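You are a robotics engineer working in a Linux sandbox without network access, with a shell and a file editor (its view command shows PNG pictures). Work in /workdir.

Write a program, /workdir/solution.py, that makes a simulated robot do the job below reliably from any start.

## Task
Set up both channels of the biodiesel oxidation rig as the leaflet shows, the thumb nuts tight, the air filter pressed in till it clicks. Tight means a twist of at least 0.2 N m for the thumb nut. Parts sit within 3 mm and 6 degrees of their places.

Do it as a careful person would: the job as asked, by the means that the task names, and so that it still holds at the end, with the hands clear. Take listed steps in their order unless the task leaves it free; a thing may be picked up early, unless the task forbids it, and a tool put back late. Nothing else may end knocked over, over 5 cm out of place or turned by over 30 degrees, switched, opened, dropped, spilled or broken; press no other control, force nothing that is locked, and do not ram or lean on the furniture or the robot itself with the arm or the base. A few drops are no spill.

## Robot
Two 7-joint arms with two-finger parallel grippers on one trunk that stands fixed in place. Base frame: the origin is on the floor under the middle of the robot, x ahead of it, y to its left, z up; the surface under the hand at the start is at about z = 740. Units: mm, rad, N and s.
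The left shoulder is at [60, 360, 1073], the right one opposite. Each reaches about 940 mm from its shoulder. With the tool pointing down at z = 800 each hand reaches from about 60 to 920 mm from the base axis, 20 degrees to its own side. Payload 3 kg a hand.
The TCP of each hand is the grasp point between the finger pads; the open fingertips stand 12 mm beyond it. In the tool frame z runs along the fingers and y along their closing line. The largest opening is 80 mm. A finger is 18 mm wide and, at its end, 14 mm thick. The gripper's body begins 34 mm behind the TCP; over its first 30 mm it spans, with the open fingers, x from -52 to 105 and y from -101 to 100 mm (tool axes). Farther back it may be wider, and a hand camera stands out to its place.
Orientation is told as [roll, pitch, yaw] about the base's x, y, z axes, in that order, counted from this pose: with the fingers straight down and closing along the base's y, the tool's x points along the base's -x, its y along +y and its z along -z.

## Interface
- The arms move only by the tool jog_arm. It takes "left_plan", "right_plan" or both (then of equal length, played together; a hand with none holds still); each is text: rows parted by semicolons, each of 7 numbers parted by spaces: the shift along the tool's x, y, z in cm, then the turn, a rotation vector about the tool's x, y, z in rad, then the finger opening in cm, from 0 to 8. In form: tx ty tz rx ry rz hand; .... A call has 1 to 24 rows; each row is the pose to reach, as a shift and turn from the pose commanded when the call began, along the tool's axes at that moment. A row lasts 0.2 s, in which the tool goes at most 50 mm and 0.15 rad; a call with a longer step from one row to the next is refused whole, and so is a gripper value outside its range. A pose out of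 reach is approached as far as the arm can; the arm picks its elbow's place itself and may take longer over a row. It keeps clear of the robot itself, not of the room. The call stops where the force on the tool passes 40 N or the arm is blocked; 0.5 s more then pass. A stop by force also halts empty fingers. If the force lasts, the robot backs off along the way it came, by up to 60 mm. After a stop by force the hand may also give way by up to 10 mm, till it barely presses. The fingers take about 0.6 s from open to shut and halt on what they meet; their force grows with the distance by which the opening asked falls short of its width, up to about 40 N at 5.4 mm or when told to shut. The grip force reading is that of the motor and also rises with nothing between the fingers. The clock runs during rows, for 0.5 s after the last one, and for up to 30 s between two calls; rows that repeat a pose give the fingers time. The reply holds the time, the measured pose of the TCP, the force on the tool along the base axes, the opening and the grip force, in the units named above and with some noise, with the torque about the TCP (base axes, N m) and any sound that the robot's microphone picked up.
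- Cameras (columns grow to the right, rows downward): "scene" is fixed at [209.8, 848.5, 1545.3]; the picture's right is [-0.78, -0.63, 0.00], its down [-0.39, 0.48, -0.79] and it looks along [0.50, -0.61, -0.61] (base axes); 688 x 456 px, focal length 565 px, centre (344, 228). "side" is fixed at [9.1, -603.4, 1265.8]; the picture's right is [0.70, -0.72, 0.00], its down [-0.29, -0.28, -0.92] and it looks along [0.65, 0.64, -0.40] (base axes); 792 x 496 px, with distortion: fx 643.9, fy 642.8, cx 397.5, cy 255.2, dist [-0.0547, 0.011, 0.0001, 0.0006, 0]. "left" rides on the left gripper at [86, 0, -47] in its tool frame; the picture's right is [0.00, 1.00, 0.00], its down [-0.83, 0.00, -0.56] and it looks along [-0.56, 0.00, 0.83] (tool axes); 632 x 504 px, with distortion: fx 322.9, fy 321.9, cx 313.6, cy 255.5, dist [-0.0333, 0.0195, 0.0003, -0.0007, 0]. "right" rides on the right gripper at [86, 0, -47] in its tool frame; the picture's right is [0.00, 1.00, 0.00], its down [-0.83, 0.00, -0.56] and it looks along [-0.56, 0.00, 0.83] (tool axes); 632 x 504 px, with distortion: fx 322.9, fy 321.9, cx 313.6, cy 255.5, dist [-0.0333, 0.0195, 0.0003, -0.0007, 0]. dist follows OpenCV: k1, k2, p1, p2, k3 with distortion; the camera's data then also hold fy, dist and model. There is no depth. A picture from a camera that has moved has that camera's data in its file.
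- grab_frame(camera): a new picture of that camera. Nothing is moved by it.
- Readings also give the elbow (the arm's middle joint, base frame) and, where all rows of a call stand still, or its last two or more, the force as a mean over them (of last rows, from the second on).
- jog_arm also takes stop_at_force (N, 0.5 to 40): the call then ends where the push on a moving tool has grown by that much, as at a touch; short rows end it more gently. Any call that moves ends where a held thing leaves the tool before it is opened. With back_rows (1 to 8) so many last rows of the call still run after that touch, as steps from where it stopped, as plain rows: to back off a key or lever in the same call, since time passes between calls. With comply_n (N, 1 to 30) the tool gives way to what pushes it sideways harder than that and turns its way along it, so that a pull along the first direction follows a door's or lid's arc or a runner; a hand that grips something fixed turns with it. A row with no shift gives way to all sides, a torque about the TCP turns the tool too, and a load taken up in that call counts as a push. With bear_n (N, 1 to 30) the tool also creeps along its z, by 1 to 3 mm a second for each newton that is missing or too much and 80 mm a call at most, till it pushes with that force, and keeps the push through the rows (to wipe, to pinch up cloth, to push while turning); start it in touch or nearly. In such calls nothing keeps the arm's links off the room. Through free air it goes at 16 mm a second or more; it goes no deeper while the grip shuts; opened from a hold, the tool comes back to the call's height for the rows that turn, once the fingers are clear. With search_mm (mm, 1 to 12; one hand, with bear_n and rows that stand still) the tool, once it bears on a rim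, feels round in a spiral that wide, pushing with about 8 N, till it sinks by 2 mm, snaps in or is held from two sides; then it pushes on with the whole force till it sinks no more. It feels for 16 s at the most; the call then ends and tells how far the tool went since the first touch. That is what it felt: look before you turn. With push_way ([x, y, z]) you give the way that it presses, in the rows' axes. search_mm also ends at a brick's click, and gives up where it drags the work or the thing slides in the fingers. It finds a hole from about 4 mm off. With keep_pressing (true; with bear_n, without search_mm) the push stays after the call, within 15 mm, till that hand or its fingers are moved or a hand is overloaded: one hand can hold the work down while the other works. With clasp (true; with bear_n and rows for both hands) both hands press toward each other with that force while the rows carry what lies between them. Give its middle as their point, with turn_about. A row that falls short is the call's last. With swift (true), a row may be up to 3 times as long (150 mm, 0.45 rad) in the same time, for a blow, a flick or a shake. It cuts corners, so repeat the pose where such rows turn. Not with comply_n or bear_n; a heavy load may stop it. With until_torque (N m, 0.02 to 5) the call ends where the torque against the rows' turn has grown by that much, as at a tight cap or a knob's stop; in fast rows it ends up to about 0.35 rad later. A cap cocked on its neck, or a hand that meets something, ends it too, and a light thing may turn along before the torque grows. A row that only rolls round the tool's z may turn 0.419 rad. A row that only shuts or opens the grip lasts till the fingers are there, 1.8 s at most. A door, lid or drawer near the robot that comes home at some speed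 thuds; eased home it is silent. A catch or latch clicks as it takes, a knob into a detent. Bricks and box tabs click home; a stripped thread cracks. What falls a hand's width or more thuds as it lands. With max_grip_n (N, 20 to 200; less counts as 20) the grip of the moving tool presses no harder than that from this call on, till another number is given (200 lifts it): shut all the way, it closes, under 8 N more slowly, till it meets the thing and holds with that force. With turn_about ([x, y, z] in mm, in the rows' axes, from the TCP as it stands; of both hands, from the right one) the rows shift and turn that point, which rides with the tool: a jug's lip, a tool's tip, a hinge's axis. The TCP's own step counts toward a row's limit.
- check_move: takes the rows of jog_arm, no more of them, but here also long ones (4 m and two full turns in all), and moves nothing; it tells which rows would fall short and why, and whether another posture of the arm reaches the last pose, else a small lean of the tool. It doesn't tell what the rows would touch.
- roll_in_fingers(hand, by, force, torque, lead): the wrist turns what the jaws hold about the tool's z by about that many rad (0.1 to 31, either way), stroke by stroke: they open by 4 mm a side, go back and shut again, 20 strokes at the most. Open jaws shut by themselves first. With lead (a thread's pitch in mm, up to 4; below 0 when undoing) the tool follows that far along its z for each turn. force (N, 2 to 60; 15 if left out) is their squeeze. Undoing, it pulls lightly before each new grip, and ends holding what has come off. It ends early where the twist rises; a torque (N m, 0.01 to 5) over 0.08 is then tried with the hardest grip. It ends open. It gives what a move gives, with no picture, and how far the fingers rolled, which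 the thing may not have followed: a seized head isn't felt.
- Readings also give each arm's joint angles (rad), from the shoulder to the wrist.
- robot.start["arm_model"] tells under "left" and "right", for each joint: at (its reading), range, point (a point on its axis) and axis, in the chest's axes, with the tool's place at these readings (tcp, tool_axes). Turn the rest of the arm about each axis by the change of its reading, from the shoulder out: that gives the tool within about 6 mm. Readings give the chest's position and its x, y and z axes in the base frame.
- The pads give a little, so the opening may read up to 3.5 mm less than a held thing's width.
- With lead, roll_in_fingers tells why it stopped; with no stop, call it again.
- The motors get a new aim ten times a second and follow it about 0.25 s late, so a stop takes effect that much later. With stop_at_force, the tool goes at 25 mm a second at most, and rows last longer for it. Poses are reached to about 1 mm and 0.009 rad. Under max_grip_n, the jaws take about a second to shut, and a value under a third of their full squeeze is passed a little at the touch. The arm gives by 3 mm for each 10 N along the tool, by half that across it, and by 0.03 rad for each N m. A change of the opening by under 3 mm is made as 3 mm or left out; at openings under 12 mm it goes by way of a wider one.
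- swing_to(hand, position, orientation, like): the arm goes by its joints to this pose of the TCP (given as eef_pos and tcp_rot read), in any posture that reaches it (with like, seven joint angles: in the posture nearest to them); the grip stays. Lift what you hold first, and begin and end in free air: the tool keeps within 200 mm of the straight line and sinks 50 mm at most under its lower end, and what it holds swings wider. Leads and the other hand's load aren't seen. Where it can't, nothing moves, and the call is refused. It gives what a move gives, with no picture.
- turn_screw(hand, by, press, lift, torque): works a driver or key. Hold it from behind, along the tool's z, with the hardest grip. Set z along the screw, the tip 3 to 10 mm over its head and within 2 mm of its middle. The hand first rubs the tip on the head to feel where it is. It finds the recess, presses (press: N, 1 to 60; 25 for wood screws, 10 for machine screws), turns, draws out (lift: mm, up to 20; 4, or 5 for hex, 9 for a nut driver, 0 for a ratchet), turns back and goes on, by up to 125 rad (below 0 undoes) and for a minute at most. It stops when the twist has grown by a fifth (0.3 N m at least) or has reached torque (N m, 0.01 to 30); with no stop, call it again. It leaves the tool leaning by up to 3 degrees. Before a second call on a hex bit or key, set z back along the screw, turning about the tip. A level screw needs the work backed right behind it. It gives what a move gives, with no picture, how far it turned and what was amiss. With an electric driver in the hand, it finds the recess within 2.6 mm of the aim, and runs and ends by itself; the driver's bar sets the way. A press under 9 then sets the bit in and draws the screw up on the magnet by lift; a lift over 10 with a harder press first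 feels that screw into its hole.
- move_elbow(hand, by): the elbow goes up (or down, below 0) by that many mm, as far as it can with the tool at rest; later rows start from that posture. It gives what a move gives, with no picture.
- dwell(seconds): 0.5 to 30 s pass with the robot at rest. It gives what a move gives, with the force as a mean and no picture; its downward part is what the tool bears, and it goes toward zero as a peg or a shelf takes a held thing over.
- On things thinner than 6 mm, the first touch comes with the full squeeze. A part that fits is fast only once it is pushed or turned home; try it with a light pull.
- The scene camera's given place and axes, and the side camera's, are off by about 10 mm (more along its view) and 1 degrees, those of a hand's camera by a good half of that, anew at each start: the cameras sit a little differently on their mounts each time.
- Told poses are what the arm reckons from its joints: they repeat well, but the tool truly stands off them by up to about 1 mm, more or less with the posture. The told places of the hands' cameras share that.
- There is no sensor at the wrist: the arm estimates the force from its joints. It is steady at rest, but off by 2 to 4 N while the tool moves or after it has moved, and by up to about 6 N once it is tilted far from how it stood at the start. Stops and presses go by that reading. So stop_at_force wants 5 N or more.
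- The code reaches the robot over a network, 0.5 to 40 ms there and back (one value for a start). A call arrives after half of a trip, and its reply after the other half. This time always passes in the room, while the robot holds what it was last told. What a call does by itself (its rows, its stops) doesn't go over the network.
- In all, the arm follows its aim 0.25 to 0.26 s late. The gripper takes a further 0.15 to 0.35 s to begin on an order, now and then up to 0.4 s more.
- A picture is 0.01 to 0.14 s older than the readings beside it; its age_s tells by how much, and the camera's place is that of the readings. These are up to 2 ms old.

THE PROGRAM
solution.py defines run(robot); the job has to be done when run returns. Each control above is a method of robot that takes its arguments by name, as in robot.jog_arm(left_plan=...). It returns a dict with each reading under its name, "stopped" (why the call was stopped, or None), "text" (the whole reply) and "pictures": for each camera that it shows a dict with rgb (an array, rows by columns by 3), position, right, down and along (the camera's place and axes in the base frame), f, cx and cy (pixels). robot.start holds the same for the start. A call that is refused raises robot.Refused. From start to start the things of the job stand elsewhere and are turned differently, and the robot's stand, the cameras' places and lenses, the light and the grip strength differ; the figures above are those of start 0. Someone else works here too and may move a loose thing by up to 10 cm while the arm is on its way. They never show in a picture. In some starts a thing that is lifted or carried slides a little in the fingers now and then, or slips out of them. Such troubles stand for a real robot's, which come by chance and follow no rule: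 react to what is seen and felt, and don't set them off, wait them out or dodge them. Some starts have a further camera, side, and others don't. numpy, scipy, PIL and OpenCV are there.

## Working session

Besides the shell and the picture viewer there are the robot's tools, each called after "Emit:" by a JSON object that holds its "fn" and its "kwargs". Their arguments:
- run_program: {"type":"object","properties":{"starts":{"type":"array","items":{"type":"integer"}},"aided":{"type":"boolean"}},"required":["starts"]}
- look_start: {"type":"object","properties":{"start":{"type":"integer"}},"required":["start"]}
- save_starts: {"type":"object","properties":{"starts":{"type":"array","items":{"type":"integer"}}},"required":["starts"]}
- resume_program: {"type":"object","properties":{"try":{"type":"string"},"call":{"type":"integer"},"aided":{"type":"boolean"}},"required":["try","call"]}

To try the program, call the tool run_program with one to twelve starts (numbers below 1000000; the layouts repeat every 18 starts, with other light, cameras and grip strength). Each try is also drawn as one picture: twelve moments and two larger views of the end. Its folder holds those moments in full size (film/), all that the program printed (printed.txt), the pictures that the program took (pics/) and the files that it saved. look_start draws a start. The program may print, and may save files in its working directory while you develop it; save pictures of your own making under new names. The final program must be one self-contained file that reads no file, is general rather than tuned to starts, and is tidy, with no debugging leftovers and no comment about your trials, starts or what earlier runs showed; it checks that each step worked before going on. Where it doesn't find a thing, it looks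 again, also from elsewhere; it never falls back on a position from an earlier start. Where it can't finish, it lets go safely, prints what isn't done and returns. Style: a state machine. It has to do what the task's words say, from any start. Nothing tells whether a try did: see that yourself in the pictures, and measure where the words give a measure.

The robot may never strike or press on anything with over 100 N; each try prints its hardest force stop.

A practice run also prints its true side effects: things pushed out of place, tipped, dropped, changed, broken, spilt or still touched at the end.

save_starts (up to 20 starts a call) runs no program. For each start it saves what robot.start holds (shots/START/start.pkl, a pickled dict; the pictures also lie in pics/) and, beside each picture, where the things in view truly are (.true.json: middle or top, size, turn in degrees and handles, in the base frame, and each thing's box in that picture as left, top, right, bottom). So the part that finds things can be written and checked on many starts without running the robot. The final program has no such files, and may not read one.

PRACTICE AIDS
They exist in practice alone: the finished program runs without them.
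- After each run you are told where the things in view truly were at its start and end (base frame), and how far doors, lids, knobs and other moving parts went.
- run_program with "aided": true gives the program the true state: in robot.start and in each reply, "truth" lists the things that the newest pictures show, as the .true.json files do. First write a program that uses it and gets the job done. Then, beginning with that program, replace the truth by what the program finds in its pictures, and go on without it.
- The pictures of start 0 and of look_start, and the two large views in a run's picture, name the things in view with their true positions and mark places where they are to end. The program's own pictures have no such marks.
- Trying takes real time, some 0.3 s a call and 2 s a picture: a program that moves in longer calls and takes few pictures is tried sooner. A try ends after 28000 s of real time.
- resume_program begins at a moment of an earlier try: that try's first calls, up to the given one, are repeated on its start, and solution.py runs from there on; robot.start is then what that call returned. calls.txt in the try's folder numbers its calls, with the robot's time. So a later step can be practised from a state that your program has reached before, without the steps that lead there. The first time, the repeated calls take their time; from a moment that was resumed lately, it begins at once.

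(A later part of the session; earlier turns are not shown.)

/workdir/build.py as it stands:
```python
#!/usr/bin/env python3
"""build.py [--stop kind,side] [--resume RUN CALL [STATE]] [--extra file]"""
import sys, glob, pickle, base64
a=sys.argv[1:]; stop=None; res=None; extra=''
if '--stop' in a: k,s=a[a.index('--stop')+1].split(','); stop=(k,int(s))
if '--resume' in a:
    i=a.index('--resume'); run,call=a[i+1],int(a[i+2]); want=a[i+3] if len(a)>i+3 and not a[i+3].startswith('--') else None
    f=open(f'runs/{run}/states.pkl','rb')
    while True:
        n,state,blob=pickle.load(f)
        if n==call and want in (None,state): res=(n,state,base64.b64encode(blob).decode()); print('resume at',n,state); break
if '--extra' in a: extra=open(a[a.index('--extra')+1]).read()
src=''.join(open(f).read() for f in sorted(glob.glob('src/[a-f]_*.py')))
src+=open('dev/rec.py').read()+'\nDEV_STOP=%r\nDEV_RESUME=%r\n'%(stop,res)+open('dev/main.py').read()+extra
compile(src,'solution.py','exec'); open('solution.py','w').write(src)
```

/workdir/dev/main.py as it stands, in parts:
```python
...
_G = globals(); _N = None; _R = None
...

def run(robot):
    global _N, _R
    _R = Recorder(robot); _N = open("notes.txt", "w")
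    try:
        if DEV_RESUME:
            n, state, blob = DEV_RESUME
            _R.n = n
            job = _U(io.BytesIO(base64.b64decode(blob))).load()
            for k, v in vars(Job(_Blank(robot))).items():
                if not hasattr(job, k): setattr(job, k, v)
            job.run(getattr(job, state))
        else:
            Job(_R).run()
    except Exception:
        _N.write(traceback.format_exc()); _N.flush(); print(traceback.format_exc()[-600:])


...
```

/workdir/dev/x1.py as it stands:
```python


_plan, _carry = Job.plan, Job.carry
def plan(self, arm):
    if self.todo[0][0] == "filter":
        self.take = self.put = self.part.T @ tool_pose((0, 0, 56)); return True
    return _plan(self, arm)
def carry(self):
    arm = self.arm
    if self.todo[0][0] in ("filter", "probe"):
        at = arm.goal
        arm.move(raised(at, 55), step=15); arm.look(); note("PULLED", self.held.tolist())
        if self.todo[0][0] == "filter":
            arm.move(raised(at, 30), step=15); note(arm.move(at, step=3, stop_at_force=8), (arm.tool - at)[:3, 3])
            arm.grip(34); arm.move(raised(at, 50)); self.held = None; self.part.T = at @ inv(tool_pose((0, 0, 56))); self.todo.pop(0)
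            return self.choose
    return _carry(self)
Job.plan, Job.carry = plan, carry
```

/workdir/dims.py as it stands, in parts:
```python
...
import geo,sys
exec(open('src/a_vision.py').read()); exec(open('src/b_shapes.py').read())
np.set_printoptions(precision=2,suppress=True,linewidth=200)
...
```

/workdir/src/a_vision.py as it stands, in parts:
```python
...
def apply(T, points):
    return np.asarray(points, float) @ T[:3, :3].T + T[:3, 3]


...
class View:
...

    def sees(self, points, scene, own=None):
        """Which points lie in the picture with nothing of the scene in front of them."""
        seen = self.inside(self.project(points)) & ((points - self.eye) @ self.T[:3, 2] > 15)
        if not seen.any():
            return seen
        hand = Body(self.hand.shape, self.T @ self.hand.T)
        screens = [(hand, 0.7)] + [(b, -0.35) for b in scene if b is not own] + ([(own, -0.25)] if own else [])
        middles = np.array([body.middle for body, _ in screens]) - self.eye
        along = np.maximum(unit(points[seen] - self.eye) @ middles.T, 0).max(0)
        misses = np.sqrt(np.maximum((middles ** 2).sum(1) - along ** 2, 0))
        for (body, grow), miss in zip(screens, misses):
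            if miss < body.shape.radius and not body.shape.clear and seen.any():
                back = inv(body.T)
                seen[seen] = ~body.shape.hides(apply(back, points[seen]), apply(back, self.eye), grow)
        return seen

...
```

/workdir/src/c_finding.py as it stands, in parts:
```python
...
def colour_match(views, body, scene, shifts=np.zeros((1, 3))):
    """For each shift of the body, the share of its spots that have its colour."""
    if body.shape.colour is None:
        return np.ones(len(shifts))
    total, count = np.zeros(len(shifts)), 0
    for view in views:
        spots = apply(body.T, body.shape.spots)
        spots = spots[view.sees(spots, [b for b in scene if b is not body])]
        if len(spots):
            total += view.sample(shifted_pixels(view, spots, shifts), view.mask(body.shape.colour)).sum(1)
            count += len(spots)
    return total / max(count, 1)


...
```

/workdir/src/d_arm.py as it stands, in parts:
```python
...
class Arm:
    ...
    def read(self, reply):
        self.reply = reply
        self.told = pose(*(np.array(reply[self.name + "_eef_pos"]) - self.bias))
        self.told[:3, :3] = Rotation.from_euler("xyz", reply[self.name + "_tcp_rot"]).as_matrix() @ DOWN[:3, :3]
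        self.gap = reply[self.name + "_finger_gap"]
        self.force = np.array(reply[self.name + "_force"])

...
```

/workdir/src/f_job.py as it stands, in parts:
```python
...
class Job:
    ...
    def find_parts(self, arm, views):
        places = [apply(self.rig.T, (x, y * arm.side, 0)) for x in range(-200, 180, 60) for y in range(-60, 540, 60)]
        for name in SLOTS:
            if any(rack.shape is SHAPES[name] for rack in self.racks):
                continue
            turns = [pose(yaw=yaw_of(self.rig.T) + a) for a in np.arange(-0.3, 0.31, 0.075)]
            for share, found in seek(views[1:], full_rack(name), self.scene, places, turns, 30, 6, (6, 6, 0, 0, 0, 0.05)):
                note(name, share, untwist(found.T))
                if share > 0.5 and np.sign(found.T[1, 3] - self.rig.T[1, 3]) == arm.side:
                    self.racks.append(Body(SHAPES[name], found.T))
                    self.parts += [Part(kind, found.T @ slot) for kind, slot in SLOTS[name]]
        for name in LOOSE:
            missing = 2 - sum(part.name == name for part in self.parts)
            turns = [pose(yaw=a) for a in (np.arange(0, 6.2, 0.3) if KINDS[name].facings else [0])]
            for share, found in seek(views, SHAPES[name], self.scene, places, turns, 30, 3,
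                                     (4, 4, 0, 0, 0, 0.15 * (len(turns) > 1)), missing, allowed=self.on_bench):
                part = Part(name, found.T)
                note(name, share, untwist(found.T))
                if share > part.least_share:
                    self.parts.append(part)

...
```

Emit:
{"fn": "run_program", "kwargs": {"starts": [5,6,8,13]}}

```text
start 5: the program ran to its end; ended at 48 s after 30 calls; force stops 0; side effects: ox filter is still touched; picture: runs/008_start5/film.png
truly, at the start (base frame, mm): heat sleeve middle [696.0, 230.0, 769.0], turned -96.0 degrees; reaction tube middle [775.0, 407.0, 806.0], turned -90.0 degrees; measuring cup middle [664.0, 321.0, 775.0], turned -70.0 degrees; cup cover middle [584.0, 336.0, 752.0], turned -93.0 degrees; tube head middle [570.0, 199.0, 747.0], turned 110.0 degrees; air lance middle [780.0, 300.0, 817.0], turned 0.0 degrees; electrode middle [757.0, -160.0, 788.0], turned -90.0 degrees; vapour bridge middle [807.0, -190.0, 796.0], turned -90.0 degrees; heat sleeve middle [702.0, -168.0, 769.0], turned -95.0 degrees; reaction tube middle [775.0, 347.0, 806.0], turned -90.0 degrees; measuring cup middle [655.0, -291.0, 775.0], turned -79.0 degrees; cup cover middle [618.0, -184.0, 752.0], turned 97.0 degrees; tube head middle [563.0, -56.0, 747.0], turned -109.0 degrees; air lance middle [780.0, 258.0, 817.0], turned 0.0 degrees; electrode middle [757.0, -210.0, 788.0], turned -90.0 degrees; vapour bridge middle [807.0, -290.0, 796.0], turned -90.0 degrees
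truly, at the end (base frame, mm): heat sleeve middle [696.0, 230.0, 769.0], turned -96.0 degrees; reaction tube middle [775.0, 407.0, 806.0], turned -90.0 degrees; measuring cup middle [664.0, 321.0, 775.0], turned -70.0 degrees; cup cover middle [584.0, 336.0, 752.0], turned -93.0 degrees; tube head middle [570.0, 199.0, 747.0], turned 110.0 degrees; air lance middle [780.0, 300.0, 817.0], turned 0.0 degrees; electrode middle [757.0, -160.0, 788.0], turned -90.0 degrees; vapour bridge middle [807.0, -190.0, 796.0], turned -90.0 degrees; heat sleeve middle [702.0, -168.0, 769.0], turned -95.0 degrees; reaction tube middle [775.0, 347.0, 806.0], turned -90.0 degrees; measuring cup middle [655.0, -291.0, 775.0], turned -79.0 degrees; cup cover middle [618.0, -184.0, 752.0], turned 97.0 degrees; tube head middle [563.0, -56.0, 747.0], turned -109.0 degrees; air lance middle [780.0, 258.0, 817.0], turned 0.0 degrees; electrode middle [757.0, -210.0, 788.0], turned -90.0 degrees; vapour bridge middle [807.0, -290.0, 796.0], turned -90.0 degrees
Not done: the air filter
Not done: the temperature probe
Not done: the heat sleeve of channel B
Not done: the heat sleeve of channel A
Not done: the reaction tube of channel B
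Not done: the reaction tube of channel A
Not done: the measuring cup of channel A
Not done: the measuring cup of channel B
Not done: the cup cover of channel B
Not done: the cup cover of channel A
Not done: the tube head of channel A
Not done: the tube head of channel B
Not done: the thumb nut of channel B
Not done: the thumb nut of channel A
Not done: the air lance of channel B
Not done: the air lance of channel A
Not done: the electrode of channel A
Not done: the electrode of channel B
Not done: the vapour bridge of channel A
Not done: the vapour bridge of channel B

start 6: the program ran to its end; ended at 48 s after 30 calls; force stops 0; side effects: none; picture: runs/008_start6/film.png
truly, at the start (base frame, mm): heat sleeve middle [693.0, 241.0, 769.0], turned -76.0 degrees; reaction tube middle [775.0, 407.0, 806.0], turned -90.0 degrees; measuring cup middle [616.0, 426.0, 775.0], turned -99.0 degrees; cup cover middle [613.0, 332.0, 752.0], turned -94.0 degrees; tube head middle [618.0, 229.0, 747.0], turned 76.0 degrees; air lance middle [780.0, 300.0, 817.0], turned 0.0 degrees; electrode middle [757.0, -160.0, 788.0], turned -90.0 degrees; vapour bridge middle [807.0, -190.0, 796.0], turned -90.0 degrees; heat sleeve middle [659.0, -181.0, 769.0], turned -84.0 degrees; reaction tube middle [775.0, 347.0, 806.0], turned -90.0 degrees; measuring cup middle [683.0, -292.0, 775.0], turned -123.0 degrees; cup cover middle [586.0, -248.0, 752.0], turned 88.0 degrees; tube head middle [559.0, -56.0, 747.0], turned -77.0 degrees; air lance middle [780.0, 258.0, 817.0], turned 0.0 degrees; electrode middle [757.0, -210.0, 788.0], turned -90.0 degrees; vapour bridge middle [807.0, -290.0, 796.0], turned -90.0 degrees
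truly, at the end (base frame, mm): heat sleeve middle [693.0, 241.0, 769.0], turned -76.0 degrees; reaction tube middle [775.0, 407.0, 806.0], turned -90.0 degrees; measuring cup middle [616.0, 426.0, 775.0], turned -99.0 degrees; cup cover middle [613.0, 332.0, 752.0], turned -94.0 degrees; tube head middle [618.0, 229.0, 747.0], turned 76.0 degrees; air lance middle [780.0, 300.0, 817.0], turned 0.0 degrees; electrode middle [757.0, -160.0, 788.0], turned -90.0 degrees; vapour bridge middle [807.0, -190.0, 796.0], turned -90.0 degrees; heat sleeve middle [659.0, -181.0, 769.0], turned -84.0 degrees; reaction tube middle [775.0, 347.0, 806.0], turned -90.0 degrees; measuring cup middle [683.0, -292.0, 775.0], turned -123.0 degrees; cup cover middle [586.0, -248.0, 752.0], turned 88.0 degrees; tube head middle [559.0, -56.0, 747.0], turned -77.0 degrees; air lance middle [780.0, 258.0, 817.0], turned 0.0 degrees; electrode middle [757.0, -210.0, 788.0], turned -90.0 degrees; vapour bridge middle [807.0, -290.0, 796.0], turned -90.0 degrees
Not done: the air filter
Not done: the temperature probe
Not done: the heat sleeve of channel B
Not done: the heat sleeve of channel A
Not done: the reaction tube of channel B
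Not done: the reaction tube of channel A
Not done: the measuring cup of channel A
Not done: the measuring cup of channel B
Not done: the cup cover of channel B
Not done: the cup cover of channel A
Not done: the tube head of channel A
Not done: the tube head of channel B
Not done: the thumb nut of channel B
Not done: the thumb nut of channel A
Not done: the air lance of channel B
Not done: the air lance of channel A
Not done: the electrode of channel A
Not done: the electrode of channel B
Not done: the vapour bridge of channel A
Not done: the vapour bridge of channel B

start 8: the program ran to its end; ended at 47 s after 30 calls; force stops 0; side effects: none; picture: runs/008_start8/film.png
truly, at the start (base frame, mm): heat sleeve middle [662.0, 283.0, 769.0], turned -84.0 degrees; reaction tube middle [775.0, 407.0, 806.0], turned -90.0 degrees; measuring cup middle [573.0, 399.0, 775.0], turned -94.0 degrees; cup cover middle [573.0, 296.0, 752.0], turned -97.0 degrees; tube head middle [591.0, 185.0, 747.0], turned 107.0 degrees; air lance middle [780.0, 300.0, 817.0], turned 0.0 degrees; electrode middle [757.0, -160.0, 788.0], turned -90.0 degrees; vapour bridge middle [807.0, -190.0, 796.0], turned -90.0 degrees; heat sleeve middle [667.0, -194.0, 769.0], turned -105.0 degrees; reaction tube middle [775.0, 347.0, 806.0], turned -90.0 degrees; measuring cup middle [663.0, -295.0, 775.0], turned -63.0 degrees; cup cover middle [584.0, -197.0, 752.0], turned 106.0 degrees; tube head middle [554.0, -49.0, 747.0], turned -91.0 degrees; air lance middle [780.0, 258.0, 817.0], turned 0.0 degrees; electrode middle [757.0, -210.0, 788.0], turned -90.0 degrees; vapour bridge middle [807.0, -290.0, 796.0], turned -90.0 degrees
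truly, at the end (base frame, mm): heat sleeve middle [662.0, 283.0, 769.0], turned -84.0 degrees; reaction tube middle [775.0, 407.0, 806.0], turned -90.0 degrees; measuring cup middle [573.0, 399.0, 775.0], turned -94.0 degrees; cup cover middle [573.0, 296.0, 752.0], turned -97.0 degrees; tube head middle [591.0, 185.0, 747.0], turned 107.0 degrees; air lance middle [780.0, 300.0, 817.0], turned 0.0 degrees; electrode middle [757.0, -160.0, 788.0], turned -90.0 degrees; vapour bridge middle [807.0, -190.0, 796.0], turned -90.0 degrees; heat sleeve middle [667.0, -194.0, 769.0], turned -105.0 degrees; reaction tube middle [775.0, 347.0, 806.0], turned -90.0 degrees; measuring cup middle [663.0, -295.0, 775.0], turned -63.0 degrees; cup cover middle [584.0, -197.0, 752.0], turned 106.0 degrees; tube head middle [554.0, -49.0, 747.0], turned -91.0 degrees; air lance middle [780.0, 258.0, 817.0], turned 0.0 degrees; electrode middle [757.0, -210.0, 788.0], turned -90.0 degrees; vapour bridge middle [807.0, -290.0, 796.0], turned -90.0 degrees
Not done: the air filter
Not done: the temperature probe
Not done: the heat sleeve of channel B
Not done: the heat sleeve of channel A
Not done: the reaction tube of channel B
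Not done: the reaction tube of channel A
Not done: the measuring cup of channel A
Not done: the measuring cup of channel B
Not done: the cup cover of channel B
Not done: the cup cover of channel A
Not done: the tube head of channel A
Not done: the tube head of channel B
Not done: the thumb nut of channel B
Not done: the thumb nut of channel A
Not done: the air lance of channel B
Not done: the air lance of channel A
Not done: the electrode of channel A
Not done: the electrode of channel B
Not done: the vapour bridge of channel A
Not done: the vapour bridge of channel B

start 13: the program ran to its end; ended at 48 s after 30 calls; force stops 0; side effects: ox filter is still touched; picture: runs/008_start13/film.png
truly, at the start (base frame, mm): heat sleeve middle [665.0, 243.0, 769.0], turned -82.0 degrees; reaction tube middle [775.0, 407.0, 806.0], turned -90.0 degrees; measuring cup middle [671.0, 421.0, 775.0], turned -60.0 degrees; cup cover middle [581.0, 280.0, 752.0], turned -102.0 degrees; tube head middle [587.0, 181.0, 747.0], turned 119.0 degrees; air lance middle [780.0, 300.0, 817.0], turned 0.0 degrees; electrode middle [757.0, -160.0, 788.0], turned -90.0 degrees; vapour bridge middle [807.0, -190.0, 796.0], turned -90.0 degrees; heat sleeve middle [685.0, -133.0, 769.0], turned -97.0 degrees; reaction tube middle [775.0, 347.0, 806.0], turned -90.0 degrees; measuring cup middle [603.0, -292.0, 775.0], turned -99.0 degrees; cup cover middle [599.0, -190.0, 752.0], turned 113.0 degrees; tube head middle [557.0, -94.0, 747.0], turned -74.0 degrees; air lance middle [780.0, 258.0, 817.0], turned 0.0 degrees; electrode middle [757.0, -210.0, 788.0], turned -90.0 degrees; vapour bridge middle [807.0, -290.0, 796.0], turned -90.0 degrees
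truly, at the end (base frame, mm): heat sleeve middle [665.0, 243.0, 769.0], turned -82.0 degrees; reaction tube middle [775.0, 407.0, 806.0], turned -90.0 degrees; measuring cup middle [671.0, 421.0, 775.0], turned -60.0 degrees; cup cover middle [581.0, 280.0, 752.0], turned -102.0 degrees; tube head middle [587.0, 181.0, 747.0], turned 119.0 degrees; air lance middle [780.0, 300.0, 817.0], turned 0.0 degrees; electrode middle [757.0, -160.0, 788.0], turned -90.0 degrees; vapour bridge middle [807.0, -190.0, 796.0], turned -90.0 degrees; heat sleeve middle [685.0, -133.0, 769.0], turned -97.0 degrees; reaction tube middle [775.0, 347.0, 806.0], turned -90.0 degrees; measuring cup middle [603.0, -292.0, 775.0], turned -99.0 degrees; cup cover middle [599.0, -190.0, 752.0], turned 113.0 degrees; tube head middle [557.0, -94.0, 747.0], turned -74.0 degrees; air lance middle [780.0, 258.0, 817.0], turned 0.0 degrees; electrode middle [757.0, -210.0, 788.0], turned -90.0 degrees; vapour bridge middle [807.0, -290.0, 796.0], turned -90.0 degrees
Not done: the air filter
Not done: the temperature probe
Not done: the heat sleeve of channel B
Not done: the heat sleeve of channel A
Not done: the reaction tube of channel B
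Not done: the reaction tube of channel A
Not done: the measuring cup of channel A
Not done: the measuring cup of channel B
Not done: the cup cover of channel B
Not done: the cup cover of channel A
Not done: the tube head of channel A
Not done: the tube head of channel B
Not done: the thumb nut of channel B
Not done: the thumb nut of channel A
Not done: the air lance of channel B
Not done: the air lance of channel A
Not done: the electrode of channel A
Not done: the electrode of channel B
Not done: the vapour bridge of channel A
Not done: the vapour bridge of channel B
```

```bash
cd /workdir; cat runs/008_start5/notes.txt; tail -8 runs/008_start6/notes.txt;  tail -8 runs/008_start8/notes.txt;  tail -8 runs/008_start13/notes.txt; tail -32 runs/008_start5/log.txt
```

```text
   0 -- find_rig
   0 -- survey
   9 calibrated 4 [ 4.42 -0.38 -1.    0.01  0.01  0.  ] [725.46  52.12 739.67   0.     0.    -0.  ]
  11 look [ 0.12  0.03  0.01 -0.11  0.3  -0.15] [0.9] [476.]
  13 look [ 0.02  0.12 -0.03 -0.39 -0.01 -0.3 ] [0.78] [202.]
  13 glass rack 0.81 [775.52 343.94 739.67   0.     0.     0.01]
  13 cover 0.94 [584.49 349.54 739.67  -0.    -0.    -1.62]
  13 head 0.91 [575.15 189.56 739.67   0.     0.     1.92]
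  13 head 0.38 [553.58 -39.72 739.67   0.     0.    -1.48]
  13 cup 0.72 [664.24 323.4  739.67   0.     0.     0.  ]
  13 cup 0.53 [855.06 423.15 739.67   0.     0.     0.  ]
  13 sleeve 0.81 [695.96 232.03 739.67   0.     0.     0.  ]
  13 sleeve 0.52 [878.55 335.4  739.67   0.     0.     0.  ]
  13 nut 0.95 [580.81  78.26 739.67   0.     0.     0.  ]
  13 nut 0.91 [632.48 130.54 739.67   0.     0.     0.  ]
  22 calibrated 4 [ 4.78 -3.58  7.46 -0.    0.   -0.  ] [724.38  50.57 740.27   0.     0.     0.  ]
  24 look [-0.18  0.07  0.11 -0.13 -0.66  0.43] [0.85 0.  ] [544.   0.]
  26 look [-0.27  0.14  0.16 -0.36 -1.07  0.51] [0.7 0. ] [253.   0.]
  26 electrode rack 0.85 [ 776.98 -243.46  739.67    0.      0.      0.  ]
  26 cover 0.86 [ 619.77 -193.07  739.67    0.      0.      1.7 ]
  26 head 0.86 [567.48 -42.3  739.67  -0.    -0.    -1.9 ]
  26 sleeve 0.77 [ 702.36 -166.18  739.67    0.      0.      0.  ]
=== [('filter', 0)] call 26 t=41
  26 -- approach
  28 look [-0.12  0.34  0.08 -0.47 -0.31  0.23] [0.   0.   0.78] [ 0.  0. 87.]
  28 located ((0.8755561632987781), ([-0.25, -0.25,  0.03, -0.  ,  0.  , -0.  ]))
  28 -- grasp
  30 down stopped in row 4 (right hand): the force on the tool changed by as much as was asked; the commanded pose now lies on the row's line, as far along as the tool got [ -0.94   0.15 -14.71   0.    -0.    -0.01]
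  30 -- finish
  26 sleeve 0.73 [ 658.24 -183.6   739.81    0.      0.      0.  ]
=== [('filter', 0)] call 26 t=41
  26 -- approach
  28 look [-0.09  0.13  0.01 -0.17 -0.19  0.1 ] [0.   0.   0.82] [ 0.  0. 79.]
  28 located ((0.8475382878230169), ([-0.19, -0.28,  0.02, -0.  ,  0.  ,  0.  ]))
  28 -- grasp
  30 down stopped in row 4 (right hand): the force on the tool changed by as much as was asked; the commanded pose now lies on the row's line, as far along as the tool got [ -0.19  -0.46 -15.08  -0.     0.    -0.  ]
  30 -- finish
  26 cover 0.86 [ 587.81 -209.16  739.91    0.      0.      1.86]
=== [('filter', 0)] call 26 t=40
  26 -- approach
  28 look [-0.13  0.32  0.02 -0.42 -0.24  0.19] [0.   0.   0.83] [ 0.  0. 78.]
  28 located ((0.8957134149013422), ([-0.51, -0.01,  0.05,  0.  ,  0.  , -0.  ]))
  28 -- grasp
  30 down stopped in row 4 (right hand): the force on the tool changed by as much as was asked; the commanded pose now lies on the row's line, as far along as the tool got [ -0.82   0.27 -14.72   0.    -0.01  -0.  ]
  30 -- finish
  26 sleeve 0.86 [ 684.73 -131.57  739.83    0.      0.      0.  ]
=== [('filter', 0)] call 26 t=41
  26 -- approach
  28 look [-0.03  0.46  0.07 -0.64 -0.1   0.29] [0.   0.   0.79] [ 0.  0. 77.]
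  28 located ((0.9399038461538461), ([-0.47, -0.26,  0.02, -0.  ,  0.  , -0.  ]))
  28 -- grasp
  30 down stopped in row 4 (right hand): the force on the tool changed by as much as was asked; the commanded pose now lies on the row's line, as far along as the tool got [ -0.33  -0.3  -14.72  -0.     0.    -0.  ]
  30 -- finish
right_finger_gap: 10.3
right_grasp_force: 0.0
right_joint angles: [-0.187, 0.759, 0.297, 1.578, -0.281, 0.845, 0.209]
right_elbow: [334.7, -388.0, 1248.0]
right joints allow a turn about the tool's z of: [2.443, -4.189]
chest position: [-0.1, 0.1, 1073.2]
chest axes: [[1.0, 0.0, 0.0], [0.0, 1.0, 0.0], [0.0, 0.0, 1.0]]
STOPPED=None KEYS=["right joints allow a turn about the tool's z of"]

#30 jog_arm {'right_plan': '5 rows .. 0.01464 -0.00156 1.98883 -0.00060 0.00072 0.00120 1.00000', 'stop_at_force': 8}
time_s: 48.1
left_eef_pos: [460.0, 398.5, 1043.1]
left_tcp_rot: [0.002, 0.0, 0.002]
left_force: [0.0, 0.5, 1.5]
left_wrist_torque: [-0.04, -0.13, -0.01]
left_finger_gap: 80.2
left_grasp_force: 0.0
left_joint angles: [-0.452, -0.438, 0.344, 2.571, 0.169, 0.991, -0.23]
left_elbow: [14.8, 307.1, 1391.8]
right_eef_pos: [758.2, -319.5, 840.4]
right_tcp_rot: [-0.005, 0.0, 0.009]
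right_force: [0.0, -0.2, 0.6]
right_wrist_torque: [-0.1, 0.17, -0.18]
right_finger_gap: 10.3
right_grasp_force: 0.0
right_joint angles: [-0.183, 0.77, 0.291, 1.573, -0.281, 0.84, 0.209]
right_elbow: [336.1, -386.9, 1245.0]
right joints allow a turn about the tool's z of: [2.443, -4.189]
chest position: [-0.1, 0.1, 1073.2]
chest axes: [[1.0, 0.0, 0.0], [0.0, 1.0, 0.0], [0.0, 0.0, 1.0]]
stopped in row 4 (right hand): the force on the tool changed by as much as was asked; the commanded pose now lies on the row's line, as far along as the tool got
STOPPED=stopped in row 4 (right hand): the force on the tool changed by as much as was asked; the commanded pose now lies on the row's line, as far along as the tool got KEYS=["right joints allow a turn about the tool's z of", 'stopped in row 4 (right hand)']
```

```bash
cd /workdir && python3 - <<'E'
import re
def sub(f,a,b,n=1):
    s=open(f).read(); assert s.count(a)>=1,(f,a); open(f,'w').write(s.replace(a,b) if n==0 else s.replace(a,b,n))
sub('src/a_vision.py','def sees(self, points, scene, own=None):','def sees(self, points, scene, own=None, through_glass=True):')
sub('src/a_vision.py','if miss < body.shape.radius and not body.shape.clear and seen.any():','if miss < body.shape.radius and not (body.shape.clear and through_glass) and seen.any():')
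sub('src/c_finding.py','view.sees(spots, [b for b in scene if b is not body])]','view.sees(spots, [b for b in scene if b is not body], through_glass=body.shape.colour != "glass")]')
sub('src/f_job.py','''        places = [apply(self.rig.T, (x, y * arm.side, 0)) for x in range(-200, 180, 60) for y in range(-60, 540, 60)]
''','''        places = [apply(self.rig.T, (x, y * arm.side, 0)) for x in range(-200, 101, 60) for y in range(-60, 540, 60)]
''')
sub('dev/x1.py','return True','self.width=22; return True')
sub('dev/main.py','def run(robot):','''def print(*w):
    import builtins
    _N.write("PRINT " + " ".join(map(str, w)) + "\\n"); _N.flush()
    _G["_np"] = _G.get("_np", 0) + 1
    if _G["_np"] <= 2: builtins.print(*w)


def run(robot):''')
E
python3 build.py --extra dev/x1.py
```

```text
(no output)
```

Emit:
{"fn": "run_program", "kwargs": {"starts": [5,6,8,13]}}

```text
start 5: the program ran to its end; ended at 118 s after 71 calls; force stops 0; side effects: none; picture: runs/009_start5/film.png
truly, at the start (base frame, mm): heat sleeve middle [696.0, 230.0, 769.0], turned -96.0 degrees; reaction tube middle [775.0, 407.0, 806.0], turned -90.0 degrees; measuring cup middle [664.0, 321.0, 775.0], turned -70.0 degrees; cup cover middle [584.0, 336.0, 752.0], turned -93.0 degrees; tube head middle [570.0, 199.0, 747.0], turned 110.0 degrees; air lance middle [780.0, 300.0, 817.0], turned 0.0 degrees; electrode middle [757.0, -160.0, 788.0], turned -90.0 degrees; vapour bridge middle [807.0, -190.0, 796.0], turned -90.0 degrees; heat sleeve middle [702.0, -168.0, 769.0], turned -95.0 degrees; reaction tube middle [775.0, 347.0, 806.0], turned -90.0 degrees; measuring cup middle [655.0, -291.0, 775.0], turned -79.0 degrees; cup cover middle [618.0, -184.0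, 752.0], turned 97.0 degrees; tube head middle [563.0, -56.0, 747.0], turned -109.0 degrees; air lance middle [780.0, 258.0, 817.0], turned 0.0 degrees; electrode middle [757.0, -210.0, 788.0], turned -90.0 degrees; vapour bridge middle [807.0, -290.0, 796.0], turned -90.0 degrees
truly, at the end (base frame, mm): heat sleeve middle [725.0, 9.0, 779.0], turned 65.0 degrees; reaction tube middle [775.0, 407.0, 806.0], turned -90.0 degrees; measuring cup middle [664.0, 321.0, 775.0], turned -70.0 degrees; cup cover middle [584.0, 336.0, 752.0], turned -93.0 degrees; tube head middle [570.0, 199.0, 747.0], turned 110.0 degrees; air lance middle [780.0, 300.0, 817.0], turned 0.0 degrees; electrode middle [757.0, -160.0, 788.0], turned -90.0 degrees; vapour bridge middle [807.0, -190.0, 796.0], turned -90.0 degrees; heat sleeve middle [702.0, -168.0, 769.0], turned -95.0 degrees; reaction tube middle [775.0, 347.0, 806.0], turned -90.0 degrees; measuring cup middle [655.0, -291.0, 775.0], turned -79.0 degrees; cup cover middle [618.0, -184.0, 752.0], turned 97.0 degrees; tube head middle [563.0, -56.0, 747.0], turned -109.0 degrees; air lance middle [780.0, 258.0, 817.0], turned 0.0 degrees; electrode middle [757.0, -210.0, 788.0], turned -90.0 degrees; vapour bridge middle [807.0, -290.0, 796.0], turned -90.0 degrees
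Not done: the heat sleeve of channel A
Not done: the reaction tube of channel B

start 6: the program ran to its end; ended at 112 s after 65 calls; force stops 0; side effects: ox sleeve1 is still touched; picture: runs/009_start6/film.png
truly, at the start (base frame, mm): heat sleeve middle [693.0, 241.0, 769.0], turned -76.0 degrees; reaction tube middle [775.0, 407.0, 806.0], turned -90.0 degrees; measuring cup middle [616.0, 426.0, 775.0], turned -99.0 degrees; cup cover middle [613.0, 332.0, 752.0], turned -94.0 degrees; tube head middle [618.0, 229.0, 747.0], turned 76.0 degrees; air lance middle [780.0, 300.0, 817.0], turned 0.0 degrees; electrode middle [757.0, -160.0, 788.0], turned -90.0 degrees; vapour bridge middle [807.0, -190.0, 796.0], turned -90.0 degrees; heat sleeve middle [659.0, -181.0, 769.0], turned -84.0 degrees; reaction tube middle [775.0, 347.0, 806.0], turned -90.0 degrees; measuring cup middle [683.0, -292.0, 775.0], turned -123.0 degrees; cup cover middle [586.0, -248.0, 752.0], turned 88.0 degrees; tube head middle [559.0, -56.0, 747.0], turned -77.0 degrees; air lance middle [780.0, 258.0, 817.0], turned 0.0 degrees; electrode middle [757.0, -210.0, 788.0], turned -90.0 degrees; vapour bridge middle [807.0, -290.0, 796.0], turned -90.0 degrees
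truly, at the end (base frame, mm): heat sleeve middle [693.0, 241.0, 769.0], turned -76.0 degrees; reaction tube middle [775.0, 407.0, 806.0], turned -90.0 degrees; measuring cup middle [616.0, 426.0, 775.0], turned -99.0 degrees; cup cover middle [613.0, 332.0, 752.0], turned -94.0 degrees; tube head middle [618.0, 229.0, 747.0], turned 76.0 degrees; air lance middle [780.0, 300.0, 817.0], turned 0.0 degrees; electrode middle [757.0, -160.0, 788.0], turned -90.0 degrees; vapour bridge middle [807.0, -190.0, 796.0], turned -90.0 degrees; heat sleeve middle [725.0, 8.0, 779.0], turned -37.0 degrees; reaction tube middle [775.0, 347.0, 806.0], turned -90.0 degrees; measuring cup middle [683.0, -292.0, 775.0], turned -123.0 degrees; cup cover middle [586.0, -248.0, 752.0], turned 88.0 degrees; tube head middle [559.0, -56.0, 747.0], turned -77.0 degrees; air lance middle [780.0, 258.0, 817.0], turned 0.0 degrees; electrode middle [757.0, -210.0, 788.0], turned -90.0 degrees; vapour bridge middle [807.0, -290.0, 796.0], turned -90.0 degrees
Not done: the heat sleeve of channel B
Not done: the heat sleeve of channel A

start 8: the program ran to its end; ended at 114 s after 70 calls; force stops 0; side effects: none; picture: runs/009_start8/film.png
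truly, at the start (base frame, mm): heat sleeve middle [662.0, 283.0, 769.0], turned -84.0 degrees; reaction tube middle [775.0, 407.0, 806.0], turned -90.0 degrees; measuring cup middle [573.0, 399.0, 775.0], turned -94.0 degrees; cup cover middle [573.0, 296.0, 752.0], turned -97.0 degrees; tube head middle [591.0, 185.0, 747.0], turned 107.0 degrees; air lance middle [780.0, 300.0, 817.0], turned 0.0 degrees; electrode middle [757.0, -160.0, 788.0], turned -90.0 degrees; vapour bridge middle [807.0, -190.0, 796.0], turned -90.0 degrees; heat sleeve middle [667.0, -194.0, 769.0], turned -105.0 degrees; reaction tube middle [775.0, 347.0, 806.0], turned -90.0 degrees; measuring cup middle [663.0, -295.0, 775.0], turned -63.0 degrees; cup cover middle [584.0, -197.0, 752.0], turned 106.0 degrees; tube head middle [554.0, -49.0, 747.0], turned -91.0 degrees; air lance middle [780.0, 258.0, 817.0], turned 0.0 degrees; electrode middle [757.0, -210.0, 788.0], turned -90.0 degrees; vapour bridge middle [807.0, -290.0, 796.0], turned -90.0 degrees
truly, at the end (base frame, mm): heat sleeve middle [726.0, 8.0, 779.0], turned -14.0 degrees; reaction tube middle [775.0, 407.0, 806.0], turned -90.0 degrees; measuring cup middle [573.0, 399.0, 775.0], turned -94.0 degrees; cup cover middle [573.0, 296.0, 752.0], turned -97.0 degrees; tube head middle [591.0, 185.0, 747.0], turned 107.0 degrees; air lance middle [780.0, 300.0, 817.0], turned 0.0 degrees; electrode middle [757.0, -160.0, 788.0], turned -90.0 degrees; vapour bridge middle [807.0, -190.0, 796.0], turned -90.0 degrees; heat sleeve middle [667.0, -194.0, 769.0], turned -105.0 degrees; reaction tube middle [775.0, 347.0, 806.0], turned -90.0 degrees; measuring cup middle [663.0, -295.0, 775.0], turned -63.0 degrees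; cup cover middle [584.0, -197.0, 752.0], turned 106.0 degrees; tube head middle [554.0, -49.0, 747.0], turned -91.0 degrees; air lance middle [780.0, 258.0, 817.0], turned 0.0 degrees; electrode middle [757.0, -210.0, 788.0], turned -90.0 degrees; vapour bridge middle [807.0, -290.0, 796.0], turned -90.0 degrees
Not done: the heat sleeve of channel A
Not done: the reaction tube of channel B

start 13: the program ran to its end; ended at 123 s after 72 calls; force stops 0; side effects: none; picture: runs/009_start13/film.png
truly, at the start (base frame, mm): heat sleeve middle [665.0, 243.0, 769.0], turned -82.0 degrees; reaction tube middle [775.0, 407.0, 806.0], turned -90.0 degrees; measuring cup middle [671.0, 421.0, 775.0], turned -60.0 degrees; cup cover middle [581.0, 280.0, 752.0], turned -102.0 degrees; tube head middle [587.0, 181.0, 747.0], turned 119.0 degrees; air lance middle [780.0, 300.0, 817.0], turned 0.0 degrees; electrode middle [757.0, -160.0, 788.0], turned -90.0 degrees; vapour bridge middle [807.0, -190.0, 796.0], turned -90.0 degrees; heat sleeve middle [685.0, -133.0, 769.0], turned -97.0 degrees; reaction tube middle [775.0, 347.0, 806.0], turned -90.0 degrees; measuring cup middle [603.0, -292.0, 775.0], turned -99.0 degrees; cup cover middle [599.0, -190.0, 752.0], turned 113.0 degrees; tube head middle [557.0, -94.0, 747.0], turned -74.0 degrees; air lance middle [780.0, 258.0, 817.0], turned 0.0 degrees; electrode middle [757.0, -210.0, 788.0], turned -90.0 degrees; vapour bridge middle [807.0, -290.0, 796.0], turned -90.0 degrees
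truly, at the end (base frame, mm): heat sleeve middle [725.0, 8.0, 779.0], turned -17.0 degrees; reaction tube middle [775.0, 407.0, 806.0], turned -90.0 degrees; measuring cup middle [671.0, 421.0, 775.0], turned -60.0 degrees; cup cover middle [581.0, 280.0, 752.0], turned -102.0 degrees; tube head middle [587.0, 181.0, 747.0], turned 119.0 degrees; air lance middle [780.0, 300.0, 817.0], turned 0.0 degrees; electrode middle [757.0, -160.0, 788.0], turned -90.0 degrees; vapour bridge middle [807.0, -190.0, 796.0], turned -90.0 degrees; heat sleeve middle [685.0, -133.0, 769.0], turned -97.0 degrees; reaction tube middle [775.0, 347.0, 806.0], turned -90.0 degrees; measuring cup middle [603.0, -292.0, 775.0], turned -99.0 degrees; cup cover middle [599.0, -190.0, 752.0], turned 113.0 degrees; tube head middle [557.0, -94.0, 747.0], turned -74.0 degrees; air lance middle [780.0, 258.0, 817.0], turned 0.0 degrees; electrode middle [757.0, -210.0, 788.0], turned -90.0 degrees; vapour bridge middle [807.0, -290.0, 796.0], turned -90.0 degrees
Not done: the heat sleeve of channel A
Not done: the reaction tube of channel B
```

```bash
cd /workdir; sed -n '/=== /,$p' runs/009_start5/notes.txt | grep -v PRINT | cut -c1-230; for s in 6 8 13; do echo; echo START $s; sed -n '/=== /,$p' runs/009_start$s/notes.txt | grep -v -e PRINT -e ' -- ' -e ' look '| cut -c1-200; done; grep -h -i -e sound -e heard -e click -e thud runs/009*/log.txt | sort | uniq -c
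```

```text
=== [('filter', 0)] call 26 t=40
  26 -- approach
  28 look [ 0.04  0.28  0.05 -0.38  0.02  0.15] [0.   0.   0.73] [ 0.  0. 86.]
  28 located ((0.8572422907902644), ([-0.24, -0.32,  0.03, -0.  , -0.  ,  0.  ]))
  28 -- grasp
  30 down None [-0.17  0.34 -0.46 -0.   -0.   -0.  ]
  31 gap 20.90 [0.9 0.6 0.3]
  32 look [-0.24  0.01 -0.08 -0.04 -0.29  0.07] [0.   0.   0.85] [ 0.  0. 57.]
  32 gripped [0.73] [110.] [ 0.19  0.2   0.01  0.    0.   -0.  ] [-0.19 -0.04 -0.01]
  32 -- carry
  34 PULLED [[-0.9999997807578731, -0.00211145954967113, -0.0023233277916021138, -0.061884256669031856], [-0.0021179450454949446, 0.9999938442288802, 0.00279746558426555, -0.20109821306090225], [0.002317406751358981, 0.00280238690
  36 None [0.22 0.46 0.24]
=== [('probe', 0)] call 38 t=57
  38 plan right False [ 757.16 -263.2   807.62] 0.52 [687.72  52.16 820.62] 0.04 0.00
  38 -- approach
  40 look [-0.21 -0.08 -0.15  0.07 -0.45  0.2 ] [0.69 0.   0.8 ] [ 45.   0. 105.]
  40 located ((0.9358786505621832), ([ 0.24, -0.14, -0.03,  0.  , -0.  ,  0.  ]))
  40 -- grasp
  42 down None [ 0.05  0.16  0.16 -0.   -0.    0.01]
  43 gap 12.90 [ 1.4  0.7 -1. ]
  44 look [-0.13 -0.22 -0.08  0.33 -0.23  0.03] [0.   0.   0.85] [ 0.  0. 73.]
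  44 gripped [0.81] [35.] [ 0.08  0.32  0.   -0.    0.   -0.  ] [-0.02 -0.06 -0.49]
  44 -- carry
  46 PULLED [[-0.8639425212509801, -0.5035993579430308, -0.0006513703151116156, 0.011512981684859369], [-0.5035973642314728, 0.8639381907296775, 0.0007052220732143281, -0.09787130726010673], [0.00020759377917990533, 0.000937300617
  47 carried None 12.90
  47 -- align
  48 look [ 0.18  0.01  0.24  0.14 -0.07 -0.19] [0.82 0.82 0.14] [425.  34.   7.]
  48 in hand [0.82] [67.] [ 0.    0.02 -0.    0.03 -0.12  0.03] off [  0.14  -0.51 -40.6 ]
  48 -- insert
  49 hover [ 0.28  0.25 33.62]
  50 lowered stopped in row 11 (right hand): the force on the tool changed by as much as was asked; the commanded pose now lies on the row's line, as far along as the tool got [ 0.17  0.14 -0.18] [ 1.1 -0.5  0.6]
  50 -- secure
  50 -- release
  52 -- check
  53 look [ 0.1   0.14  0.11 -0.26 -0.01 -0.09] [0.82 0.83 0.  ] [459.  36.  12.]
  53 check [0.95] [73.] [ 0.12  0.25 -0.21 -2.79 -3.4  -0.04]
=== [('sleeve', -1)] call 53 t=77
  53 plan left False [696.36 232.13 800.62] -1.70 [725.65  10.09 809.62] 1.09 0.00
  54 -- approach
  56 look [ 0.4   0.07 -0.05 -0.01  0.45  0.04] [0.79 0.63 0.  ] [171.  50.   0.]
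  56 located ((0.8575556043168189), ([0.09, 0.05, 0.  , 0.  , 0.  , 0.  ]))
  56 -- grasp
  58 down None [-0.39 -0.44 -0.07 -0.   -0.    0.  ]
  59 gap 45.20 [-0.1  0.1  0.3]
  60 look [ 0.36  0.19 -0.14 -0.11  0.34  0.16] [0.69 0.66 0.  ] [17. 41.  0.]
  60 gripped [0.74] [124.] [ 0.18 -0.06 -0.    0.    0.   -0.  ] [-0.3   0.44  1.06]
  60 -- carry
  62 carried None 45.20
  62 -- align
  63 look [-0.69  0.24 -0.21 -0.15 -0.76 -0.49] [0.83 0.95 0.  ] [312.  20.   0.]
  63 in hand [0.93] [110.] [ 0.1   0.03  0.01  0.45 -2.3   0.22] off [ -0.46   0.25 -57.57]
  63 -- insert
  64 hover [ 0.49 -0.32 49.14]
  65 lowered stopped in row 12 (left hand): the force on the tool changed by as much as was asked; the commanded pose now lies on the row's line, as far along as the tool got [ 0.23 -0.44  1.14] [-1.3  1.2  0.8]
  65 -- secure
  65 -- release
  67 -- check
  68 look [-0.38  0.27 -0.2   0.18 -0.91 -0.21] [0.83 0.95 0.  ] [346.  19.   0.]
  68 check [0.85] [98.] [ 0.21  0.48  1.28  1.79 -2.94 -0.  ]
=== [('sleeve', 1)] call 68 t=109
  68 plan left False [847.06 375.57 800.62] -2.66 [725.8   94.09 809.62] -1.09 0.00
  68 -- approach
  71 look [-0.12 -0.16 -0.07  0.36 -0.18 -0.15] [0.56 0.85 0.  ] [17. 74.  0.]
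  71 located ((0.1238909105882577), ([ 5.38, -4.69,  0.  ,  0.  ,  0.  ,  0.  ]))
  71 relocated ((0.564607582840265), ([82.27, 44.69,  0.  ,  0.  ,  0.  ,  0.  ]))
=== [('sleeve', 1)] call 71 t=118
  71 -- finish

START 6
=== [('filter', 0)] call 26 t=42
  28 located ((0.8879631238105969), ([-0.23, -0.2 ,  0.01, -0.  ,  0.  ,  0.  ]))
  30 down None [-0.23  0.73  0.42 -0.    0.   -0.  ]
  31 gap 20.90 [-0.3  0.7 -0.2]
  32 gripped [0.74] [109.] [-0.03  0.52  0.01 -0.    0.    0.  ] [-0.09 -0.18  0.  ]
  34 PULLED [[-0.9999876187571246, -0.0005280996924665033, -0.0058224627486914106, 0.24097847240386727], [-0.000527132550410629, 0.9999998471233591, -0.00016698757867311678, -0.169946185849426], [0.00
  36 None [ 0.26 -0.04  0.05]
=== [('probe', 0)] call 38 t=60
  38 plan right False [ 756.05 -267.98  807.72] 0.52 [686.67  47.44 820.72] 0.04 0.00
  40 located ((0.9452054794520548), ([ 0.13, -0.13, -0.02,  0.  , -0.  ,  0.  ]))
  42 down None [-0.29  0.6   0.09 -0.    0.   -0.  ]
  43 gap 12.90 [-0.8  1.3  0. ]
  44 gripped [0.82] [32.] [ 0.1   0.28  0.   -0.   -0.   -0.  ] [ 0.   -0.21 -0.21]
  46 PULLED [[-0.8659233152204943, -0.5001798693622874, 0.0025155655927318363, -0.13854317088282642], [-0.5001822098510971, 0.8658926424564445, -0.006905699829011294, 0.18090400475023216], [0.00127588
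  47 carried None 12.90
  48 in hand [0.86] [65.] [ 0.01  0.02 -0.02  0.21  0.56  0.1 ] off [  0.55  -0.13 -41.38]
  49 hover [ 0.1  -0.05 33.89]
  50 lowered stopped in row 11 (right hand): the force on the tool changed by as much as was asked; the commanded pose now lies on the row's line, as far along as the tool got [ 0.41  0.12 -0.41] [-0.
  53 check [0.95] [74.] [-0.3   0.09 -0.07  1.21 -3.66  0.97]
=== [('sleeve', -1)] call 53 t=79
  53 plan right False [ 658.16 -183.49  800.72] 0.31 [724.59   5.37 809.72] 1.09 0.00
  55 located ((0.8642975286389074), ([-0.3 , -0.01,  0.  ,  0.  ,  0.  ,  0.  ]))
  57 down None [-0.63  0.7  -0.18  0.    0.   -0.  ]
  58 gap 44.70 [-0.4 -0.7  0.8]
  59 gripped [0.87] [123.] [-0.17  0.52  0.01  0.    0.   -0.  ] [ 0.44 -0.14  1.15]
  60 carried None 44.70
  61 in hand [0.21] [100.] [ 0.03  0.02  0.02 -0.01  0.32  0.04] off [  0.02   0.32 -58.12]
  62 hover [ 0.49 -0.56 49.95]
  63 lowered stopped in row 10 (right hand): the force on the tool changed by as much as was asked; the commanded pose now lies on the row's line, as far along as the tool got [0.39 0.36 4.25] [ 0.1  
  65 searched [0.02 0.47 3.95] [-13.   -5.1  11.6]

START 8
=== [('filter', 0)] call 26 t=40
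  28 located ((0.9168976025703626), ([-0.23, -0.07,  0.03, -0.  ,  0.  , -0.  ]))
  30 down None [ 0.13 -0.3   0.59 -0.    0.   -0.  ]
  31 gap 20.70 [0.9 2.3 0.1]
  32 gripped [0.83] [108.] [-0.3  -0.37  0.    0.    0.    0.  ] [-0.06 -0.24 -0.29]
  34 PULLED [[-1.0000038757910077, 0.0012855351509955273, -0.00011589584800549741, -0.05641795749124867], [0.001286084783703045, 0.9999870499641716, -0.0049240115738139216, 0.03724814411174293], [0.00
  36 None [-0.22  0.07  0.43]
=== [('probe', 0)] call 38 t=58
  38 plan right False [ 757.7  -267.04  807.82] 0.52 [687.55  48.38 820.82] 0.04 0.00
  40 located ((0.928454673453553), ([ 0.09, -0.1 , -0.03,  0.  , -0.  ,  0.  ]))
  42 down None [-0.49 -0.04  0.25  0.   -0.    0.  ]
  43 gap 12.90 [0.4 2.1 1.1]
  44 gripped [0.8] [34.] [ 0.31 -0.14  0.01 -0.    0.   -0.  ] [ 0.07 -0.21 -0.06]
  46 PULLED [[-0.8662369104925883, -0.49963078541572414, -0.0034800566580207217, 0.26187335041925053], [-0.49960919855488845, 0.8662354921146341, -0.005169228335277299, 0.07999282923537976], [0.005597
  47 carried None 12.90
  48 in hand [0.73] [67.] [ 0.01 -0.04 -0.02  0.66  0.56  0.08] off [  1.27   0.38 -42.33]
  49 hover [-0.32 -0.25 34.04]
  50 lowered None [-0.09  0.4  -0.57] [-1.6 -3.3  8. ]
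  53 check [0.99] [74.] [-0.18  0.29  0.16  0.69 -3.32  0.35]
=== [('sleeve', -1)] call 53 t=78
  53 plan left False [662.66 281.52 800.82] -0.13 [725.57   6.39 809.82] 1.09 0.00
  56 located ((0.8097523898943096), ([ 0.18, -0.22,  0.  ,  0.  ,  0.  ,  0.  ]))
  58 down None [-0.02  0.34 -0.07 -0.   -0.   -0.  ]
  59 gap 44.80 [ 0.5 -0.8  1.7]
  60 gripped [0.8] [125.] [ 0.2   0.27  0.02  0.    0.   -0.  ] [-0.19 -0.03  1.5 ]
  61 carried None 44.80
  62 in hand [0.82] [110.] [ 0.1   0.04 -0.12  0.17 -1.66  0.57] off [  0.2   -0.43 -57.8 ]
  63 hover [ 0.57 -0.29 50.51]
  64 lowered stopped in row 12 (left hand): the force on the tool changed by as much as was asked; the commanded pose now lies on the row's line, as far along as the tool got [0.   0.4  1.11] [-1.3 -0
  67 check [0.94] [87.] [ 0.4   0.17  1.1   3.93  0.15 -0.  ]
=== [('sleeve', 1)] call 67 t=106
  67 plan left False [846.89 412.91 800.82] -2.09 [725.53  90.39 809.82] -1.09 0.00
  70 located
  70 relocated ((0.3708907536097935), ([  45.01, -127.03,    0.  ,    0.  ,    0.  ,    0.  ]))

START 13
=== [('filter', 0)] call 26 t=43
  28 located ((0.9010126162797977), ([-0.6 , -0.31,  0.04, -0.  ,  0.  , -0.  ]))
  30 down None [-0.23 -0.07  0.02 -0.   -0.    0.  ]
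  31 gap 21.00 [-0.6 -0.5  2.7]
  32 gripped [0.8] [113.] [ 0.04 -0.41  0.01  0.    0.    0.  ] [-0.1  -0.16  0.38]
  34 PULLED [[-0.999984065068673, -0.000974514055053638, -0.006351185763821653, 0.2551650082617698], [-0.000958575698191393, 0.9999963873129513, -0.002511273334816607, -0.019455197506488275], [0.00635
  36 None [0.36 0.34 0.06]
=== [('probe', 0)] call 38 t=61
  38 plan right False [ 757.38 -264.31  807.9 ] 0.52 [688.05  51.17 820.9 ] 0.04 0.00
  40 located ((0.9294413736421768), ([ 0.01, -0.22, -0.02,  0.  , -0.  ,  0.  ]))
  42 down None [ 0.42  0.03 -0.01  0.    0.   -0.  ]
  43 gap 13.00 [ 0.9 -0.1  2.1]
  44 gripped [0.81] [34.] [ 0.45 -0.16  0.01 -0.    0.    0.  ] [-0.39 -0.12  0.26]
  46 PULLED [[-0.8646697299464546, -0.502350116754172, 0.0001895788907945974, -0.40458169179828474], [-0.5023477683436129, 0.8646654715187215, -0.0005848138484716204, -0.08391280107252896], [0.0001298
  47 carried None 13.00
  48 in hand [0.82] [67.] [ 0.02  0.01 -0.04 -0.72  0.89  0.15] off [ -0.1   -0.32 -42.51]
  49 hover [-0.14  0.63 34.21]
  50 lowered stopped in row 11 (right hand): the force on the tool changed by as much as was asked; the commanded pose now lies on the row's line, as far along as the tool got [ 0.18 -0.14 -0.39] [-1.
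  53 check [0.99] [74.] [ 0.36 -0.38 -0.02 -0.38 -1.26 -0.92]
=== [('sleeve', -1)] call 53 t=81
  53 plan left False [666.22 244.51 800.9 ] -0.48 [725.97   9.09 809.9 ] 1.09 0.00
  56 located
  56 relocated ((0.9207519098376551), ([ 6.28, 67.74,  0.  ,  0.  ,  0.  ,  0.  ]))
=== [('sleeve', -1)] call 56 t=91
  56 plan left False [672.5  312.25 800.9 ] -0.09 [725.97   9.09 809.9 ] 1.09 0.00
  58 located ((0.8513599986761389), ([ 0.05, -0.02,  0.  ,  0.  ,  0.  ,  0.  ]))
  60 down None [-0.2   0.26 -0.75 -0.    0.    0.  ]
  61 gap 44.90 [1.5 0.9 1.3]
  62 gripped [0.78] [124.] [-0.19  0.25  0.01  0.    0.   -0.  ] [0.56 0.25 1.73]
  63 carried None 44.90
  64 in hand [0.94] [109.] [ 0.03 -0.01 -0.02  0.85 -2.    0.04] off [  0.36   0.11 -57.75]
  65 hover [-1.15 -0.02 49.63]
  66 lowered stopped in row 12 (left hand): the force on the tool changed by as much as was asked; the commanded pose now lies on the row's line, as far along as the tool got [-0.34  0.18  1.23] [-0.3
  69 check [0.93] [86.] [ 0.41  0.35  0.92  3.71 -1.62 -0.  ]
=== [('sleeve', 1)] call 69 t=115
  69 plan left False [843.88 415.64 800.9 ] -2.14 [726.14  93.09 809.9 ] -1.09 0.00
  72 located
  72 relocated ((0.18367830912272134), ([ -37.86, -124.75,    0.  ,    0.  ,    0.  ,    0.  ]))
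```

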